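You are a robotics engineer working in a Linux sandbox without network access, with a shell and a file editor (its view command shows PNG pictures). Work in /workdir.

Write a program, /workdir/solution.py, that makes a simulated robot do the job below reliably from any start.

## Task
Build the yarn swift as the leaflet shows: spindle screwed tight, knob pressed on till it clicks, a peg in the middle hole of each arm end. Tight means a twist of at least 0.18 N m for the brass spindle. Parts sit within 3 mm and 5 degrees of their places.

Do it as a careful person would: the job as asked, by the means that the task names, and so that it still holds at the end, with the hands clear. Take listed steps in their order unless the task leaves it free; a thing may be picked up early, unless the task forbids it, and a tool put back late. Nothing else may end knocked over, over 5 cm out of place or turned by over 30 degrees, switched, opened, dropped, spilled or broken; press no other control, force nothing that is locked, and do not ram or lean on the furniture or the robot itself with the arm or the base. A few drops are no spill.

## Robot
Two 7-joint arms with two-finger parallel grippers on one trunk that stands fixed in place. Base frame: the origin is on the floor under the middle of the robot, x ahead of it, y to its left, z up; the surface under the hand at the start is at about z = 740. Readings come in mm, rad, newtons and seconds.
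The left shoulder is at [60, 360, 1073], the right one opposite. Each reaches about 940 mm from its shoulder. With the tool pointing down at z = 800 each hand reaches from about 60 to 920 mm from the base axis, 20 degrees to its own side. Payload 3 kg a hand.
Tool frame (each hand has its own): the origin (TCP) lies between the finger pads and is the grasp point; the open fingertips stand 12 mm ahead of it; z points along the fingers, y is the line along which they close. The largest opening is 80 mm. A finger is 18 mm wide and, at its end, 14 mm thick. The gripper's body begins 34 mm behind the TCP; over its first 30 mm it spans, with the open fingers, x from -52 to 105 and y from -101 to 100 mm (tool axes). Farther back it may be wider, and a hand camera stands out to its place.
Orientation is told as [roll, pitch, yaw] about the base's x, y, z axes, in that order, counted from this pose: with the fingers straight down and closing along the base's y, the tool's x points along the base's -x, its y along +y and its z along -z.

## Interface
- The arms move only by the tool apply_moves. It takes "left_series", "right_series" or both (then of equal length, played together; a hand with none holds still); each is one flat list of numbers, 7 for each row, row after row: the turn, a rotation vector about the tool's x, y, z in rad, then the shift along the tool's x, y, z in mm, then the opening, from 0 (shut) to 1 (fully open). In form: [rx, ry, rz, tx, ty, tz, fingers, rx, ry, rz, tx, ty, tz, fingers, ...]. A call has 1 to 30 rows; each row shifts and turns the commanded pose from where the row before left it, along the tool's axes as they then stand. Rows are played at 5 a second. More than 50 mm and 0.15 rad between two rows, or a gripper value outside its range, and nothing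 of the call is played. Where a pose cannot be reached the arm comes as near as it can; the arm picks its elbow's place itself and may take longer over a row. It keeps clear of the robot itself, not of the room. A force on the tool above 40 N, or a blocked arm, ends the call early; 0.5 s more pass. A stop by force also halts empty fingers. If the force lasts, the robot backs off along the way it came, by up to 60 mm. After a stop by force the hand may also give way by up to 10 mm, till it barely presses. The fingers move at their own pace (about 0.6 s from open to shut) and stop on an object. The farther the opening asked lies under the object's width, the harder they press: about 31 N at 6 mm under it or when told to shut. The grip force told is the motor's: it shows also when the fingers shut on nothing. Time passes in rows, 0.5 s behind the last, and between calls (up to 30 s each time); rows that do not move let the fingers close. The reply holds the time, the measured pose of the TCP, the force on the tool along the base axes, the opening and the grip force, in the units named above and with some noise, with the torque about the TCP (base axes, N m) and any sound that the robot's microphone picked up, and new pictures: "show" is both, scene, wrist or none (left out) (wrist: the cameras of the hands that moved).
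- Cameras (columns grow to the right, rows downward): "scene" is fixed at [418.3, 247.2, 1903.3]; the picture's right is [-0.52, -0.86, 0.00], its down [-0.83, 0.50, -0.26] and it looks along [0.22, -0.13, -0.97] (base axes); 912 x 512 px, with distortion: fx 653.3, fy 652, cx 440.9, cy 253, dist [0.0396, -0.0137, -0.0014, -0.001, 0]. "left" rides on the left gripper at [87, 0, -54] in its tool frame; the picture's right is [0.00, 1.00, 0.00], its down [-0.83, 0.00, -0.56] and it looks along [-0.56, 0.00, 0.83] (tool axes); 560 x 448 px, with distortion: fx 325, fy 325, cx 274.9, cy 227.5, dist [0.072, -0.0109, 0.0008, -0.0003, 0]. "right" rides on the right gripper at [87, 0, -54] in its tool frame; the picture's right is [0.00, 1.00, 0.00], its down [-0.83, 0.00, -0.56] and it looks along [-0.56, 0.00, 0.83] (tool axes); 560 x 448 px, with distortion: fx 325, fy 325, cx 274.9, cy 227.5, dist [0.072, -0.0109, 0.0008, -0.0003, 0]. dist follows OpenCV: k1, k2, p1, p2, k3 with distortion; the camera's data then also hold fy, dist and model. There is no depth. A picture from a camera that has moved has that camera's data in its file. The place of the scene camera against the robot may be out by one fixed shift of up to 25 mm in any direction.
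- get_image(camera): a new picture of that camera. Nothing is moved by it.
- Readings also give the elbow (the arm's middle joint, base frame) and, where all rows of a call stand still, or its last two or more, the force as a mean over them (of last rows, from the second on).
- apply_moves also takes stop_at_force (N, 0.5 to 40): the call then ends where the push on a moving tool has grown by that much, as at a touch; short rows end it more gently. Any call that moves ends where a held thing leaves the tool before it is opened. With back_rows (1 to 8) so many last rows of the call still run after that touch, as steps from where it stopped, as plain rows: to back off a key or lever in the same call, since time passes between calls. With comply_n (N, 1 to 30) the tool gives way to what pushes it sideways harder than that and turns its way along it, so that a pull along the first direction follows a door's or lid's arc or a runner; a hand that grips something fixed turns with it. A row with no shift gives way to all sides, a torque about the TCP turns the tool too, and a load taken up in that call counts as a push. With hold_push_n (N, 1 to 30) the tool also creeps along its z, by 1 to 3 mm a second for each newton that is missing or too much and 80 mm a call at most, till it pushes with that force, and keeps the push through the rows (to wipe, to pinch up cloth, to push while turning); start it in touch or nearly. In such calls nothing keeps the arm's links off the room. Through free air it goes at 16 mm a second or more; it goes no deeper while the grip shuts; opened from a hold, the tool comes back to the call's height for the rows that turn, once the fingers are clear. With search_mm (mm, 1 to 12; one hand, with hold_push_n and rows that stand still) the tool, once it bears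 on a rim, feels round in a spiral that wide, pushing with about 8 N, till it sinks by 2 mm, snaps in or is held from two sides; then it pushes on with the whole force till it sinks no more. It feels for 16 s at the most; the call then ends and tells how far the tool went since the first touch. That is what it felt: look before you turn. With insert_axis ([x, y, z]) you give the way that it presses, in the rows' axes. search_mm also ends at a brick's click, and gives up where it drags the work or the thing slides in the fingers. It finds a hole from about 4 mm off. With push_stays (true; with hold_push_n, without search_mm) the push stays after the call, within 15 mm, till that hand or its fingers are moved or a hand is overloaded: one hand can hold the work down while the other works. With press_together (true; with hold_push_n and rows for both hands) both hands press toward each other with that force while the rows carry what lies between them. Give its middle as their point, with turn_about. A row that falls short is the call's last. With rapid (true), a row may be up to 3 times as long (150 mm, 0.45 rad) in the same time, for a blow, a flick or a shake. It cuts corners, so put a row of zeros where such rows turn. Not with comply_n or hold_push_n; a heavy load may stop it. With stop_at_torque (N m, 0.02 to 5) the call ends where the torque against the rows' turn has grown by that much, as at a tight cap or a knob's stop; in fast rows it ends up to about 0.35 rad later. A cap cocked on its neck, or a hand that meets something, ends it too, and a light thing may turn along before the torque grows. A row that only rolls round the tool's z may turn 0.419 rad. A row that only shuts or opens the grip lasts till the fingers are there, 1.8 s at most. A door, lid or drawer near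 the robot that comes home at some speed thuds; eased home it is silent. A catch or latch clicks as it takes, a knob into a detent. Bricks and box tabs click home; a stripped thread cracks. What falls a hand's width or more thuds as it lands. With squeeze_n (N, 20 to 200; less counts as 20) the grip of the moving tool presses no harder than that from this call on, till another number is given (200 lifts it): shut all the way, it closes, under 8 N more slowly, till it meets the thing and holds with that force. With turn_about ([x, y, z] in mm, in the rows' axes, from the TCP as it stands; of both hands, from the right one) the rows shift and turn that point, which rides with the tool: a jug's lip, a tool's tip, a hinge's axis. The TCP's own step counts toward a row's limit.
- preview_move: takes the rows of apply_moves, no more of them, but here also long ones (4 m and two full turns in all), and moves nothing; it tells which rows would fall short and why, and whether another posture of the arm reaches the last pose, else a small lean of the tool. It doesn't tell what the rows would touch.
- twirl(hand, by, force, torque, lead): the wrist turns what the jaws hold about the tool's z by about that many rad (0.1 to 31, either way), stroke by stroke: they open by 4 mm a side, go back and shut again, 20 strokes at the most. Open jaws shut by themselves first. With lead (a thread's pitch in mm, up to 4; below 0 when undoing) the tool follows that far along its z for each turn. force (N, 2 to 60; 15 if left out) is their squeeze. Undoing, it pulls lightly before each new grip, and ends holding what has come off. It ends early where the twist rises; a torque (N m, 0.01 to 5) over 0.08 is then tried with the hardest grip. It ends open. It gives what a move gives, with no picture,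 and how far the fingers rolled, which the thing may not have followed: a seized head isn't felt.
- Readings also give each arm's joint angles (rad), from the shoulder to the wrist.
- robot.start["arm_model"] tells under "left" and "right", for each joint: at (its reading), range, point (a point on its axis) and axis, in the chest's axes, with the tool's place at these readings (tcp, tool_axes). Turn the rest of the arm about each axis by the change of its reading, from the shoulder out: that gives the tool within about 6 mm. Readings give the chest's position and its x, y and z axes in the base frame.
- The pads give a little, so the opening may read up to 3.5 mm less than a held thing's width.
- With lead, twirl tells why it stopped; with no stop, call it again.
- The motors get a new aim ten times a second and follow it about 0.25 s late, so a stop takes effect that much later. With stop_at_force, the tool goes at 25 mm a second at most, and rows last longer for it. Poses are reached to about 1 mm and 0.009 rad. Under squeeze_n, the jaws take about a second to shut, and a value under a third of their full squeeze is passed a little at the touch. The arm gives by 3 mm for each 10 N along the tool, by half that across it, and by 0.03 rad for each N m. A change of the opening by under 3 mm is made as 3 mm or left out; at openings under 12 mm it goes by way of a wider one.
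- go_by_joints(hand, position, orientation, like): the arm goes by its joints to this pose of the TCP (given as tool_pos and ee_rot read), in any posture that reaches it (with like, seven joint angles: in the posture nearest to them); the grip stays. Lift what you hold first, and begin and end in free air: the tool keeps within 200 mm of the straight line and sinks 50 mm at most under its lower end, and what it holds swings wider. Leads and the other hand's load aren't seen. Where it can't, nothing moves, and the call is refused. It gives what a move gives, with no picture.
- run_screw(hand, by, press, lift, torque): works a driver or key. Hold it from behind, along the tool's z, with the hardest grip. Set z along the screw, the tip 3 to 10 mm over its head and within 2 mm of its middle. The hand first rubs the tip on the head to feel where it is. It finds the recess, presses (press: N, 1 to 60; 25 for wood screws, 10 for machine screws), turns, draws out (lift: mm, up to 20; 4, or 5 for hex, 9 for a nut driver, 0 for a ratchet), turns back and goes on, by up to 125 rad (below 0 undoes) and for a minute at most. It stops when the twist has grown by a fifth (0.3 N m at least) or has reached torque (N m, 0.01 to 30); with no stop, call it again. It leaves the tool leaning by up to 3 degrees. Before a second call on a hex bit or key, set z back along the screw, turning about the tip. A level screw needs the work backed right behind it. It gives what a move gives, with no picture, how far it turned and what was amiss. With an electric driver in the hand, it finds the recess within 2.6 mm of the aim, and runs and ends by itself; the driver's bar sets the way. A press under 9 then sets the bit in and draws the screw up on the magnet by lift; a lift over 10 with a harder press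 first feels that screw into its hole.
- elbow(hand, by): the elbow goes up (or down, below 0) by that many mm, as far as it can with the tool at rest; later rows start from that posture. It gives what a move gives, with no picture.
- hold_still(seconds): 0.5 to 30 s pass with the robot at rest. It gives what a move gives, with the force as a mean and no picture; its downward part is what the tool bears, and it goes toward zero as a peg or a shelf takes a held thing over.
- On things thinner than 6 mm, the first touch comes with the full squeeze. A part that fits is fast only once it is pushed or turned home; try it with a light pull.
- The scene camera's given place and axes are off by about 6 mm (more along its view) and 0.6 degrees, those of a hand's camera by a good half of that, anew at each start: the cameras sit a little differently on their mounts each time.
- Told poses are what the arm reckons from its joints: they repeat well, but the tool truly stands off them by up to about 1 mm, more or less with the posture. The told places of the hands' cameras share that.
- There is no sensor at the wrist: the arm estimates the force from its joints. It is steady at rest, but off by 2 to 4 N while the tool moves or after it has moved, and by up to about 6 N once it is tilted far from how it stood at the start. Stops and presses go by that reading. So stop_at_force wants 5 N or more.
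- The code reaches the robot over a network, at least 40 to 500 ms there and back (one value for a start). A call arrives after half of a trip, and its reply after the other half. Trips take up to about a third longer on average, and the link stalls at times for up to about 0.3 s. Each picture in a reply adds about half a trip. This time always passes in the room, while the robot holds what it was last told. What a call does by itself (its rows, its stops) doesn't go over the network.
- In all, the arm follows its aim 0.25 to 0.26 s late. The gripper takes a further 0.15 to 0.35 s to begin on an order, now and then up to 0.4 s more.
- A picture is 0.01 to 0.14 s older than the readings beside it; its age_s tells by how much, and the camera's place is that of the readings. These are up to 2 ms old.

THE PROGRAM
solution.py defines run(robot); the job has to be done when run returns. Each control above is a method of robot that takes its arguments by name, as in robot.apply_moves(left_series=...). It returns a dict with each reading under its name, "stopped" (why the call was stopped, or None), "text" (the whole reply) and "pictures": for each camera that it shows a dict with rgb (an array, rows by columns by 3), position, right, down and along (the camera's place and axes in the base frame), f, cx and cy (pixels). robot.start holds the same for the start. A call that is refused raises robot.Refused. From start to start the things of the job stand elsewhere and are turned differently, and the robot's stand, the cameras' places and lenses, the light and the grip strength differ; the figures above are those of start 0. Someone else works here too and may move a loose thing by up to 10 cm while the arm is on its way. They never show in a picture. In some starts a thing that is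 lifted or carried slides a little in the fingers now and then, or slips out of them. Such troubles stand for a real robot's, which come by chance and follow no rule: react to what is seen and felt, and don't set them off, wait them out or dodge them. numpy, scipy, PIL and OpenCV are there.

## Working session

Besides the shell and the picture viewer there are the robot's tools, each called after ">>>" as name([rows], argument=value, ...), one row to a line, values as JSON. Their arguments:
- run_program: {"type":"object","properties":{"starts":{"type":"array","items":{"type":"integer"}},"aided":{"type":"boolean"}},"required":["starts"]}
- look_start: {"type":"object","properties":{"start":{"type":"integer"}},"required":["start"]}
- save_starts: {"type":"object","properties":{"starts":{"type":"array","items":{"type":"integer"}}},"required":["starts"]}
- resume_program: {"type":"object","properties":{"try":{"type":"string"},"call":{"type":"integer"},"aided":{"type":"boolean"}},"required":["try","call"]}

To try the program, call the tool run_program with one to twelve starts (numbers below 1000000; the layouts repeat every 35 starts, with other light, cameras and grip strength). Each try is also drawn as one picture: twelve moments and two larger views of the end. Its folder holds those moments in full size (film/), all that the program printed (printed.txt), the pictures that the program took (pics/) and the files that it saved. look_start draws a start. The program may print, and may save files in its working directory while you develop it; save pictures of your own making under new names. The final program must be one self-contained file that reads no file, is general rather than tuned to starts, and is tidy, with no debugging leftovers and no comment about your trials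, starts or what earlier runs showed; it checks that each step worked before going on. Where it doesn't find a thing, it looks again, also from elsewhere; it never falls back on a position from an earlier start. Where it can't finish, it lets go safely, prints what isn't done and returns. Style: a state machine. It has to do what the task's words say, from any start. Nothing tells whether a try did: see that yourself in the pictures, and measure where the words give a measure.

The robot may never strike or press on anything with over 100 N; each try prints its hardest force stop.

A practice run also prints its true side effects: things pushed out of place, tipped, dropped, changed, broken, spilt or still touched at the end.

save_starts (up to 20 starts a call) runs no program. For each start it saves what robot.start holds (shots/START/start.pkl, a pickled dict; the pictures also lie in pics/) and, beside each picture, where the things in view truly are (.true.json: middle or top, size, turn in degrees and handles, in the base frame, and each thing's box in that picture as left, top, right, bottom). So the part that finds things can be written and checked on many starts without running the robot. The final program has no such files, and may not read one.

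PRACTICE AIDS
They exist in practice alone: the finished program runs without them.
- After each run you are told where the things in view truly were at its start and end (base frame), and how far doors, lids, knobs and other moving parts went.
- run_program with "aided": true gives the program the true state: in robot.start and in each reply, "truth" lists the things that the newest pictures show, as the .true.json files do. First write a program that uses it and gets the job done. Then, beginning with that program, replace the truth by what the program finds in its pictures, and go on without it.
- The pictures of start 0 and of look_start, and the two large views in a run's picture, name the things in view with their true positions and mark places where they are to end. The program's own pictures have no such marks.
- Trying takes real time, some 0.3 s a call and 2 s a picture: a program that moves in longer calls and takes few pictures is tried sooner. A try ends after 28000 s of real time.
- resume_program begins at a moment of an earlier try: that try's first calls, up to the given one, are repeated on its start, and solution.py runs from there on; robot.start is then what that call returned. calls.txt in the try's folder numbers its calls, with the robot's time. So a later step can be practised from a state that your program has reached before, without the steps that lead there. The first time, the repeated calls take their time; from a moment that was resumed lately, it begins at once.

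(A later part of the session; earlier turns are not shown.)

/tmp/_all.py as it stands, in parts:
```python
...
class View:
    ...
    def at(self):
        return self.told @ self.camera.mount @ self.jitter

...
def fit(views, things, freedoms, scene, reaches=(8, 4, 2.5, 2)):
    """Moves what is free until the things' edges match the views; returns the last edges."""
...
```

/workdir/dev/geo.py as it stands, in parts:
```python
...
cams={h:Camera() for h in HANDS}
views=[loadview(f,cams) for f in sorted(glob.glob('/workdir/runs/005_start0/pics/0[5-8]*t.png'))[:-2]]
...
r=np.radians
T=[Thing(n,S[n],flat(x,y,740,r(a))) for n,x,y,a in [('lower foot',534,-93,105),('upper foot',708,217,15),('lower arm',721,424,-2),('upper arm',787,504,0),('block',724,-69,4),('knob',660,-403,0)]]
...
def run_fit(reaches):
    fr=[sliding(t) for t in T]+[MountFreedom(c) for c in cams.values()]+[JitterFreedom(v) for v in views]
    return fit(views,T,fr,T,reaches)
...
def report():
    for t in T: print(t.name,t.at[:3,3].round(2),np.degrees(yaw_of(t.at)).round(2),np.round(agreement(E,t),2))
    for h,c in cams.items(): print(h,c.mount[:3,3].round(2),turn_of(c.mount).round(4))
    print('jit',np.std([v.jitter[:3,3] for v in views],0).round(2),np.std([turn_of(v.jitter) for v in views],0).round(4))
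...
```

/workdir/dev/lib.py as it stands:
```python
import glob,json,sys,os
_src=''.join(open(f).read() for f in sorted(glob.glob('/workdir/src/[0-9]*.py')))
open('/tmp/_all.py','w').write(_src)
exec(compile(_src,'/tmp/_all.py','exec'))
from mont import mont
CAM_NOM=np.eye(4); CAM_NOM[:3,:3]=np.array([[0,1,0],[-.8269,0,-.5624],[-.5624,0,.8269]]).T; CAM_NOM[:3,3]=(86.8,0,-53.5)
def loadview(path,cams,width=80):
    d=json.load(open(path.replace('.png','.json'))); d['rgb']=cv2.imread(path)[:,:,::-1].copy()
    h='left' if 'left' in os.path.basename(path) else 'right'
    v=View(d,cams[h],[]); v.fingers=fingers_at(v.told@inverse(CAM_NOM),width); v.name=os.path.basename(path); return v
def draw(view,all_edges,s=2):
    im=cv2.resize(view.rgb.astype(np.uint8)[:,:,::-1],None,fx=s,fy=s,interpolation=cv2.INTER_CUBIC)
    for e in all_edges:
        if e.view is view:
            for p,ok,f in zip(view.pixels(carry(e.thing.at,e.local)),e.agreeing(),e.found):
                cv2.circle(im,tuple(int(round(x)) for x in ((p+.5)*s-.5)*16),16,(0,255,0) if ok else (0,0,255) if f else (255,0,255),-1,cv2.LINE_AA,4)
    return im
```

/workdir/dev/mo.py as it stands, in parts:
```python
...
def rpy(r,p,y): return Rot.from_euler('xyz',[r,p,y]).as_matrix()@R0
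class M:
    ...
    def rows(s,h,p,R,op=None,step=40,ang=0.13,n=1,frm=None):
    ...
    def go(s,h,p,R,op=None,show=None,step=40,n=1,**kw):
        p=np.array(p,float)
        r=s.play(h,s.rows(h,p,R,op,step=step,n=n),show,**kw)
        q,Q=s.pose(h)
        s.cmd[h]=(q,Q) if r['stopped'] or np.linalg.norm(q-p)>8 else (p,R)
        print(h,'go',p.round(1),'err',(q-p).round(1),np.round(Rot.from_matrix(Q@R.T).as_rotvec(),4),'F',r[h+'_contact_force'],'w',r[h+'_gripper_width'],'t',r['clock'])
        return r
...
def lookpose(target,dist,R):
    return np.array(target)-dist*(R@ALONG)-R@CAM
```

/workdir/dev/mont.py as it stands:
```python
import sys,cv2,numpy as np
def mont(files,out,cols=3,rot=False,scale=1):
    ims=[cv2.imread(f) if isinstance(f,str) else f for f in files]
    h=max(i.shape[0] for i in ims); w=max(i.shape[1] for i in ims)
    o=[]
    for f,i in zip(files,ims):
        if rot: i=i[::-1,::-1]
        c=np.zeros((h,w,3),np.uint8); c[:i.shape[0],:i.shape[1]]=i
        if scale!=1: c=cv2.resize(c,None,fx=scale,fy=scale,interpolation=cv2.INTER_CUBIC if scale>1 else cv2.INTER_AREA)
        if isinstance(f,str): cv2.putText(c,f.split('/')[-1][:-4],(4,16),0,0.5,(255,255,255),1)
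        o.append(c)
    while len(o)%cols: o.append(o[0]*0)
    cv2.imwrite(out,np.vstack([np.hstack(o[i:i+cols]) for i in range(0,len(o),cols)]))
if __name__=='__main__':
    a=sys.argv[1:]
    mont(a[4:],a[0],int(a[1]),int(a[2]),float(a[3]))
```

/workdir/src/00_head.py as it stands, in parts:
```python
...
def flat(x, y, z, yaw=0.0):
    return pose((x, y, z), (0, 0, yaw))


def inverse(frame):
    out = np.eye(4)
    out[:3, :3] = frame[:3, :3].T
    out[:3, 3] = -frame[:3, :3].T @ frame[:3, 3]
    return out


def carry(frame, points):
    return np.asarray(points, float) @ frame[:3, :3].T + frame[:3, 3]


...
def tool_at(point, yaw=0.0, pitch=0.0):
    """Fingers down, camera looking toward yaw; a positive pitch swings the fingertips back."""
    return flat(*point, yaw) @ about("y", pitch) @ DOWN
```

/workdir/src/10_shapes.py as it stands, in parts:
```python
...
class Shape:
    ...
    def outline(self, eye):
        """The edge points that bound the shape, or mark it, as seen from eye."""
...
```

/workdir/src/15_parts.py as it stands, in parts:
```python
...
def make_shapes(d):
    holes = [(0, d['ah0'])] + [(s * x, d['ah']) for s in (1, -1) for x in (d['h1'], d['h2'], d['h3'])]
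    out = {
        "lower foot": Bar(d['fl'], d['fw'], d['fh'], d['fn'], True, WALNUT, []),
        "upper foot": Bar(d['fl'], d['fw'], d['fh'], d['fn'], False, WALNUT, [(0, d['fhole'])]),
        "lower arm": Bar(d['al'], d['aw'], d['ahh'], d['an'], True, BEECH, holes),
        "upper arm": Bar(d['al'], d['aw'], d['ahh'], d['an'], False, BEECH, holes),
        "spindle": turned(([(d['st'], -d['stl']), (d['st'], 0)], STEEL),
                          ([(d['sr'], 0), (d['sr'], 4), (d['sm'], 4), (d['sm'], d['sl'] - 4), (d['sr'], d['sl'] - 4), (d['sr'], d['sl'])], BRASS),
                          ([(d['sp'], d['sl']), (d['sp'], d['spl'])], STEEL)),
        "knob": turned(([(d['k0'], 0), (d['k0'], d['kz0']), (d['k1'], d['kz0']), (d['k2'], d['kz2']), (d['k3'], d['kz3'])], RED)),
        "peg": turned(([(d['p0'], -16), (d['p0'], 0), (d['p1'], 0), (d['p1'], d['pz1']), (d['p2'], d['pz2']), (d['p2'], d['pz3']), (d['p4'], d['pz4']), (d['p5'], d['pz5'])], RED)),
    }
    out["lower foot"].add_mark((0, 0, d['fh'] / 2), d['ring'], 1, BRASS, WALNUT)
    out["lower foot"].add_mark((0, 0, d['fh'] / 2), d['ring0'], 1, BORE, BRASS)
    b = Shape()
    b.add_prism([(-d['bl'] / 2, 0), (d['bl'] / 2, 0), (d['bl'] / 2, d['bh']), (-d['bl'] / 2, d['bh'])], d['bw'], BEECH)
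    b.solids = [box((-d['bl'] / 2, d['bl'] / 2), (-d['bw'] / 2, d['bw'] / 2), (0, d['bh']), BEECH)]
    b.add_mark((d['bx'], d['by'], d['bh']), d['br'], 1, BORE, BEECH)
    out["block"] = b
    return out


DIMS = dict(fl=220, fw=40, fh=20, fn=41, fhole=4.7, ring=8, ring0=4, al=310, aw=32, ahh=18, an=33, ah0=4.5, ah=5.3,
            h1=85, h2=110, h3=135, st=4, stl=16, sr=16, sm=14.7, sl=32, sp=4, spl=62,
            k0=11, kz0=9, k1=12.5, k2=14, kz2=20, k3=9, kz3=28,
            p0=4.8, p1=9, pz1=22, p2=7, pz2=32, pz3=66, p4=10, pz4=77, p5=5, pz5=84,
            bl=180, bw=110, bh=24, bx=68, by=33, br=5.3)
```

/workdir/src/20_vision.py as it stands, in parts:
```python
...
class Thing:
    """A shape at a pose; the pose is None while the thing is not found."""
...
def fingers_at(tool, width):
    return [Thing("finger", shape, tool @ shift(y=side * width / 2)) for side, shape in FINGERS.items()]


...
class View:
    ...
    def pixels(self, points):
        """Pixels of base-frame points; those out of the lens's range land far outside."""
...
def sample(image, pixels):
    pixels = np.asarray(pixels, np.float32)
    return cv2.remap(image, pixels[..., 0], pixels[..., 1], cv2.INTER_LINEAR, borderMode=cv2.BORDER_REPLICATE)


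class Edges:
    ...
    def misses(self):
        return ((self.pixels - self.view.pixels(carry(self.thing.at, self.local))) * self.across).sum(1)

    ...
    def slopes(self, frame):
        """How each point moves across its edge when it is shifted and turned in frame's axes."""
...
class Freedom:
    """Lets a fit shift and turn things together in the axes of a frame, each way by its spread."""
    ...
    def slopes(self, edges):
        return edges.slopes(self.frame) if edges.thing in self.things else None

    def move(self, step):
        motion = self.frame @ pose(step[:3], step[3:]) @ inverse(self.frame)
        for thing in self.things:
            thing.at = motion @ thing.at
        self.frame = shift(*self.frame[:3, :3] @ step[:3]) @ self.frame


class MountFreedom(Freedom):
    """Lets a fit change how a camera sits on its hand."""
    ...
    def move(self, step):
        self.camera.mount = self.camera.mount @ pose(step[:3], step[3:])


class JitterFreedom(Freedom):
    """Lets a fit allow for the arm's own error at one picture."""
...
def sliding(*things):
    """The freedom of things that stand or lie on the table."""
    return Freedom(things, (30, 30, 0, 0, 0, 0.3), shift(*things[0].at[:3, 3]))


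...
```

View /tmp/a.png

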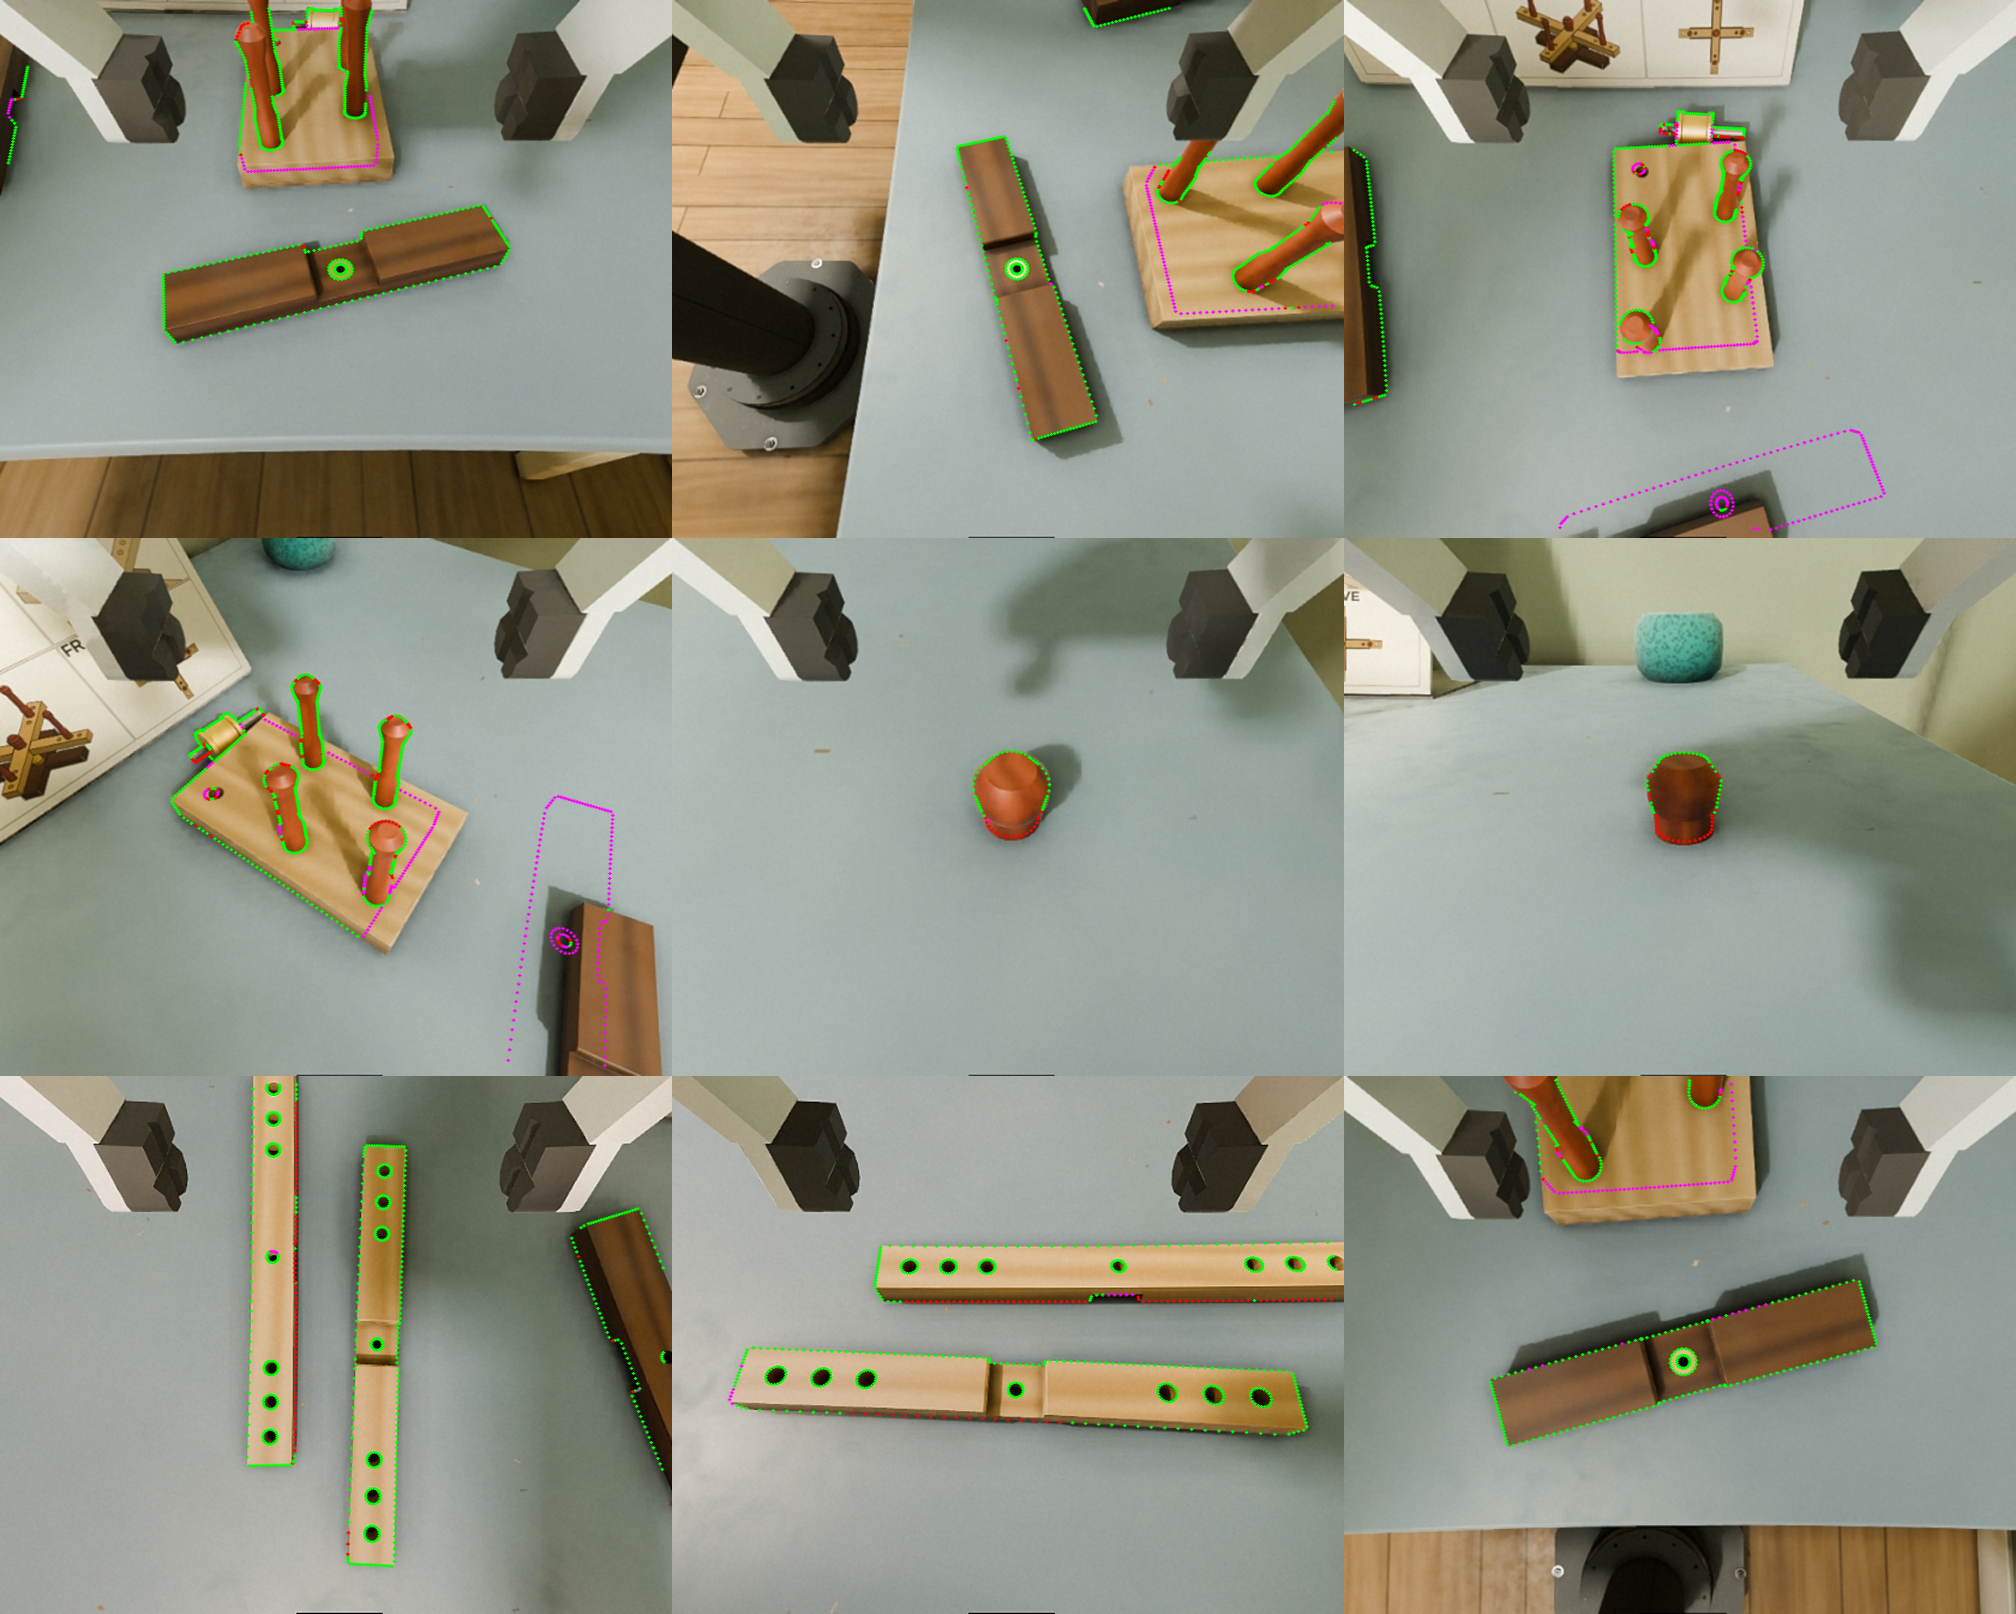

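```bash
cd /workdir/dev; sed -i 's/bl=180, bw=110, bh=24, bx=68, by=33/bl=200, bw=120, bh=24, bx=72, by=34/' ../src/15_parts.py; cat > geo2.py <<'E'
from geo import *
import lib
foot=T[0]
bad={'061_right.png','062_right.png','064_right.png','067_right.png','068_right.png','070_right.png'}
# extra side view of the peg in the hand
pv=loadview('/workdir/runs/006_start0/pics/019_left.png',cams)
hp=Thing('peg',S['peg'],flat(560,-60,976))
fg=fingers_at(tool_at([559.7,-60.1,1049.3]),18.2)
fit([pv],[hp],[Freedom([hp],(9,0.5,9,0.0,.03,0),hp.at.copy())],[hp]+fg)
keys=[k for k in DIMS]
def solve():
    global S,E
    for it in range(4):
        E=run_fit((4,2) if it<2 else (2,))
        E+=fit([pv],[hp],[Freedom([hp],(9,0.5,9,0.0,.03,0),hp.at.copy())],[hp]+fg,(2,))
        E=[e for e in E if not (e.thing is foot and e.view.name in bad)]
        fr=[sliding(t) for t in T]+[MountFreedom(c) for c in cams.values()]+[JitterFreedom(v) for v in views]+[Freedom([hp],(9,0.5,9,0.0,.03,0),hp.at.copy())]
        spread=np.concatenate([f.spread for f in fr]+[np.full(len(keys),0.7)])
        alts=[make_shapes({**DIMS,k:DIMS[k]+0.001}) for k in keys]
        N=np.eye(len(spread)); b=np.zeros(len(spread)); b[:6*len(fr)]=-np.concatenate([f.moved for f in fr])/np.maximum(spread[:6*len(fr)],1e-9)*(spread[:6*len(fr)]>0)
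        for e in E:
            J=np.zeros((len(e.found),len(spread)))
            for i,f in enumerate(fr):
                s=f.slopes(e)
                if s is not None: J[:,6*i:6*i+6]=s
            eye=carry(inverse(e.thing.at),e.view.at[:3,3]); base=e.thing.shape.outline(eye)[:,:3]
            idx=np.array([np.argmin(((base-p)**2).sum(1)) for p in e.local]); sl=e.slopes(e.thing.at)[:,:3]
            for j,a in enumerate(alts):
                o=a[e.thing.name].outline(eye)[:,:3]
                if len(o)==len(base):
                    d=(o-base)[idx]/0.001; d[abs(d).max(1)>5]=0
                    J[:,6*len(fr)+j]=(sl*d).sum(1)
            J*=spread; m=e.misses(); w=e.found/(1+(m/0.7)**2)**1.5
            N+=J.T@(J*w[:,None]); b+=J.T@(m*w)
        st=np.linalg.solve(N,b)*spread
        for f,s in zip(fr,st[:6*len(fr)].reshape(-1,6)): f.move(s)
        for k,s in zip(keys,st[6*len(fr):]): DIMS[k]+=s
        S=make_shapes(DIMS)
        for t in T+[hp]: t.shape=S[t.name]
    print({k:round(float(v),2) for k,v in DIMS.items()})
solve(); E=[e for e in run_fit((2,)) if not (e.thing is foot and e.view.name in bad)]
import geo; geo.E=E; report()
for nm in ['lower foot','upper foot','lower arm','upper arm','block']:
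    for lab,sel in [('bottom',lambda r:(r[:,2]<.1)),('top',lambda r:(r[:,2]>15)&(r[:,13]<0)),('mark',lambda r:r[:,13]>=0)]:
        m=np.concatenate([e.misses()[e.found&sel(e.rows)] for e in E if e.thing.name==nm])
        print(nm,lab,len(m),np.percentile(m,[10,50,90]).round(2))
E
python3 geo2.py | tail -32
```

```text
right [-0.42  0.04  1.81] [-0.0022  0.0026  0.0063]
jit [0.21 0.27 0.31] [0.0005 0.0004 0.0003]
{'fl': 219.63, 'fw': 39.66, 'fh': 19.95, 'fn': 41.39, 'fhole': 4.75, 'ring': 8.11, 'ring0': 3.97, 'al': 309.39, 'aw': 31.78, 'ahh': 18.31, 'an': 33.6, 'ah0': 4.37, 'ah': 5.29, 'h1': 84.87, 'h2': 109.85, 'h3': 134.81, 'st': 3.66, 'stl': 15.1, 'sr': 15.51, 'sm': 13.98, 'sl': 32.15, 'sp': 3.73, 'spl': 62.38, 'k0': 11.44, 'kz0': 9.37, 'k1': 12.48, 'k2': 14.14, 'kz2': 20.82, 'k3': 8.93, 'kz3': 28.89, 'p0': 4.84, 'p1': 8.93, 'pz1': 18.27, 'p2': 6.84, 'pz2': 30.26, 'pz3': 63.84, 'p4': 10.02, 'pz4': 78.84, 'p5': 5.8, 'pz5': 84.45, 'bl': 199.43, 'bw': 119.89, 'bh': 24.03, 'bx': 74.79, 'by': 34.95, 'br': 5.74}
lower foot [534.02 -93.96 740.  ] 104.74 [9.500e-01 1.882e+03]
upper foot [710.68 216.59 740.  ] 16.73 [9.40e-01 1.23e+03]
lower arm [720.17 423.1  740.  ] -2.35 [9.600e-01 2.296e+03]
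upper arm [786.23 503.48 740.  ] 0.48 [8.600e-01 1.903e+03]
block [723.51 -70.1  740.  ] 3.55 [9.300e-01 1.889e+03]
knob [ 662.58 -403.22  740.  ] -32.03 [  0.71 237.  ]
peg [646.52 -39.82 764.  ] -131.15 [8.800e-01 1.221e+03]
peg [ 685.7  -107.41  764.  ] 87.38 [9.100e-01 1.036e+03]
peg [716.21 -35.54 764.  ] -57.59 [9.10e-01 9.31e+02]
peg [ 755.55 -103.07  764.  ] -85.14 [  0.89 730.  ]
spindle [845.62 -62.14 756.  ] -94.53 [  0.77 654.  ]
left [ 0.67 -1.21  3.48] [-0.0092 -0.001  -0.0011]
right [-0.35  0.37  2.21] [-0.0014  0.003   0.006 ]
jit [0.21 0.23 0.31] [0.0004 0.0004 0.0003]
lower foot bottom 255 [-0.65 -0.03  0.17]
lower foot top 963 [-0.2  -0.02  0.21]
lower foot mark 400 [-0.19 -0.    0.16]
upper foot bottom 509 [-0.53 -0.04  0.3 ]
upper foot top 441 [-0.19  0.    0.26]
upper foot mark 97 [-0.33 -0.03  0.38]
lower arm bottom 354 [-0.77 -0.13  1.21]
lower arm top 730 [-0.13  0.05  0.22]
lower arm mark 1081 [-0.19  0.    0.18]
upper arm bottom 441 [-1.49  0.09  2.01]
upper arm top 455 [-0.15  0.03  0.19]
upper arm mark 904 [-0.23 -0.03  0.19]
block bottom 762 [-0.77 -0.05  0.23]
block top 790 [-0.17  0.02  0.21]
block mark 159 [-0.17  0.    0.27]
```

```bash
cd /workdir/dev; python3 - <<'E'
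import re
s=open('../src/15_parts.py').read()
i=s.index('DIMS =')
s=s[:i]+'''DIMS = dict(fl=220, fw=40, fh=20, fn=41.2, fhole=4.7, ring=8.1, ring0=4, al=310, aw=32, ahh=18, an=33.2, ah0=4.4, ah=5.3,
            h1=85, h2=110, h3=135, st=3.8, stl=15.5, sr=15.7, sm=14, sl=32, sp=3.9, spl=62.5,
            k0=11.2, kz0=9.4, k1=12.5, k2=14.1, kz2=20.8, k3=8.9, kz3=28.5,
            p0=4.85, p1=9, pz1=19, p2=7, pz2=30, pz3=64, p4=10, pz4=78.5, p5=5.8, pz5=84.3,
            bl=200, bw=120, bh=24, bx=75, by=35, br=5.75)

'''
open('../src/15_parts.py','w').write(s)
E
cat > t1.py <<'E'
from geo import *
np.set_printoptions(linewidth=200,suppress=True)
for vi in (14,16):
  for e in E:
    if e.view is views[vi] and e.thing.name=='upper arm':
        idx=np.flatnonzero(e.rows[:,2]<.1); i=idx[len(idx)//4]
        p=e.view.pixels(carry(e.thing.at,e.local[i:i+1])); off=np.arange(-7,6.1,1)
        line=p[:,None]+e.across[i]*off[:,None]
        print(vi,e.misses()[i]); print(off); print(sample(e.view.rgb,line)[0].T.round()); print(sample(e.view.tint,line)[0].T.round(2))
v=views[16]; a=cv2.resize(v.rgb[150:270,100:260,::-1].astype(np.uint8),None,fx=6,fy=6,interpolation=0)
v=views[11]; b=cv2.resize(v.rgb[180:270,220:340,::-1].astype(np.uint8),None,fx=8,fy=8,interpolation=2)
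cv2.imwrite('/tmp/a.png',np.hstack([a,b])[::-1,::-1])
E
python3 t1.py | tail -16
```

```text
14 1.84022004823561
[-7. -6. -5. -4. -3. -2. -1.  0.  1.  2.  3.  4.  5.  6.]
[[219. 216. 215. 214. 220. 115.  91.  76.  65.  98. 120. 125. 131. 137.]
 [190. 187. 185. 184. 191.  92.  76.  68.  63. 100. 123. 130. 136. 142.]
 [153. 151. 148. 147. 156.  65.  57.  56.  54.  95. 120. 126. 131. 136.]]
[[ 0.14  0.14  0.14  0.14  0.15  0.18  0.16  0.1   0.03 -0.02 -0.03 -0.04 -0.04 -0.03]
 [ 0.2   0.21  0.21  0.21  0.21  0.27  0.26  0.19  0.12  0.06  0.04  0.03  0.03  0.03]
 [ 5.26  5.25  5.24  5.24  5.15  4.71  4.43  4.31  4.35  4.62  4.82  4.9   4.94  4.98]]
16 1.7457966686112236
[-7. -6. -5. -4. -3. -2. -1.  0.  1.  2.  3.  4.  5.  6.]
[[117. 110. 101.  90.  81.  76.  66.  64.  71.  94. 122. 130. 134. 139.]
 [ 86.  80.  72.  62.  56.  53.  49.  56.  69.  96. 126. 135. 140. 144.]
 [ 36.  34.  29.  22.  18.  18.  22.  38.  59.  90. 120. 129. 134. 139.]]
[[ 0.29  0.29  0.3   0.32  0.32  0.3   0.24  0.13  0.03 -0.02 -0.03 -0.04 -0.04 -0.03]
 [ 0.76  0.76  0.79  0.84  0.87  0.8   0.6   0.35  0.16  0.07  0.05  0.04  0.04  0.04]
 [ 4.38  4.31  4.22  4.09  3.99  3.95  3.97  4.11  4.34  4.61  4.84  4.93  4.97  5.  ]]
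```

View /tmp/a.png

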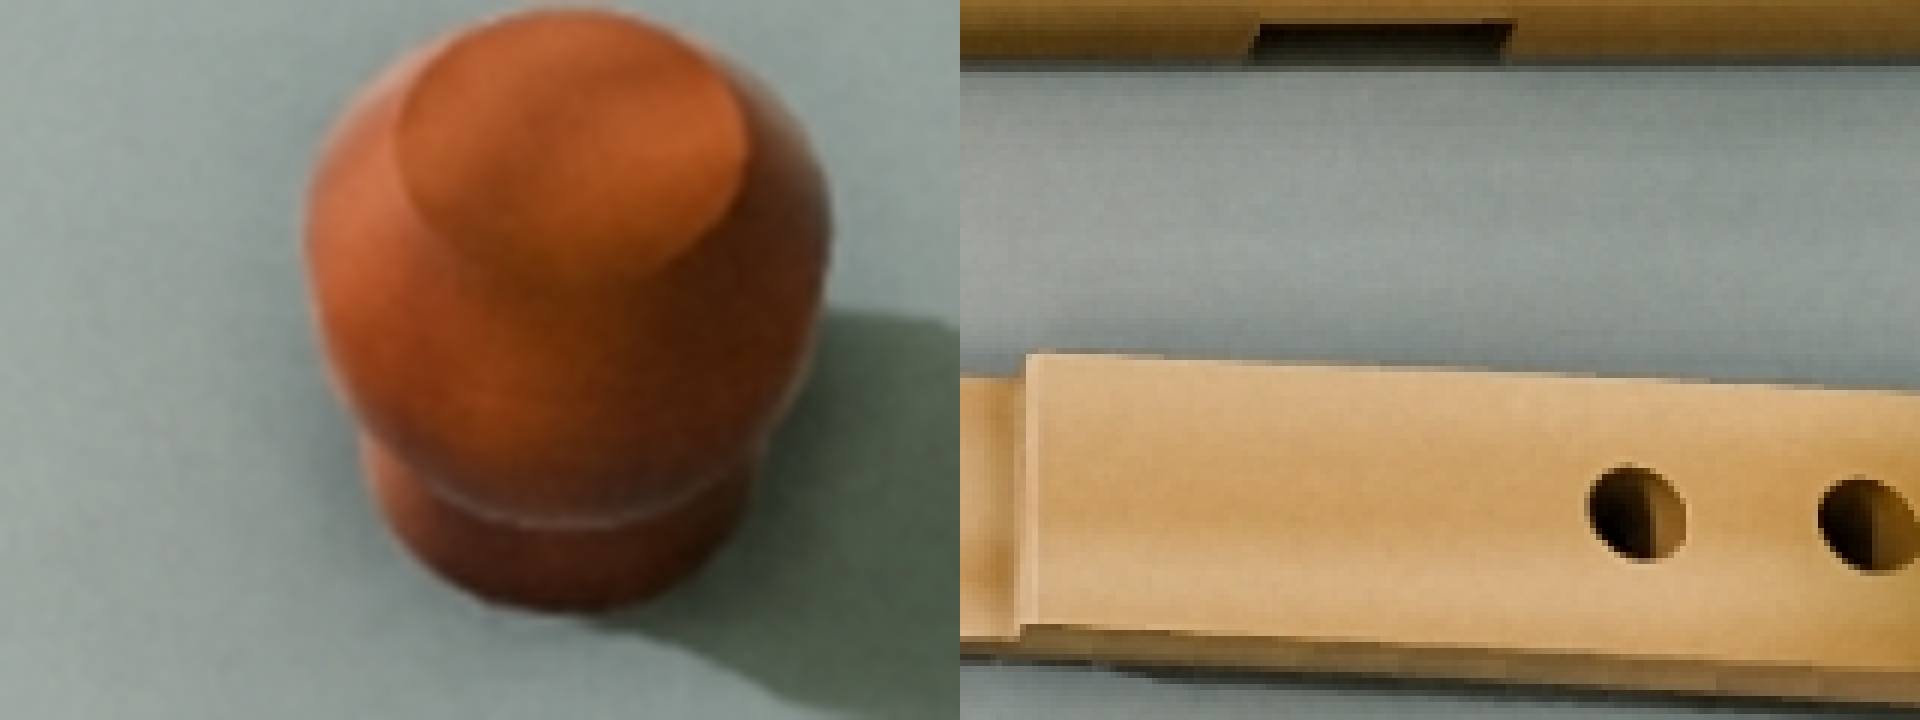

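```bash
cd /workdir; cat dev/mo.py > solution.py; cat >> solution.py <<'E'
def run(robot):
    m=M(robot)
    D=rpy(0,0,0)
    park={'left':[400,420,1060],'right':[400,-400,1060]}
    m.go('left',park['left'],D)
    for h,s in (('right',-1),('left',1)):
        m.go(h,[610,s*370,1080],rpy(0,0.35,0),show='wrist')
        m.go(h,[610,s*50,1080],rpy(0,0.35,0),show='wrist')
        T=[700,300 if s>0 else -200,750]
        for ya,pi,d in ((-s*1.3,0.25,300),(0,-0.1,320),(s*1.2,0.25,300)):
            R=rpy(0,pi,ya)
            m.go(h,lookpose(T,d,R),R,show='wrist')
        m.go(h,park[h],D)
E
```

```text
(no output)
```

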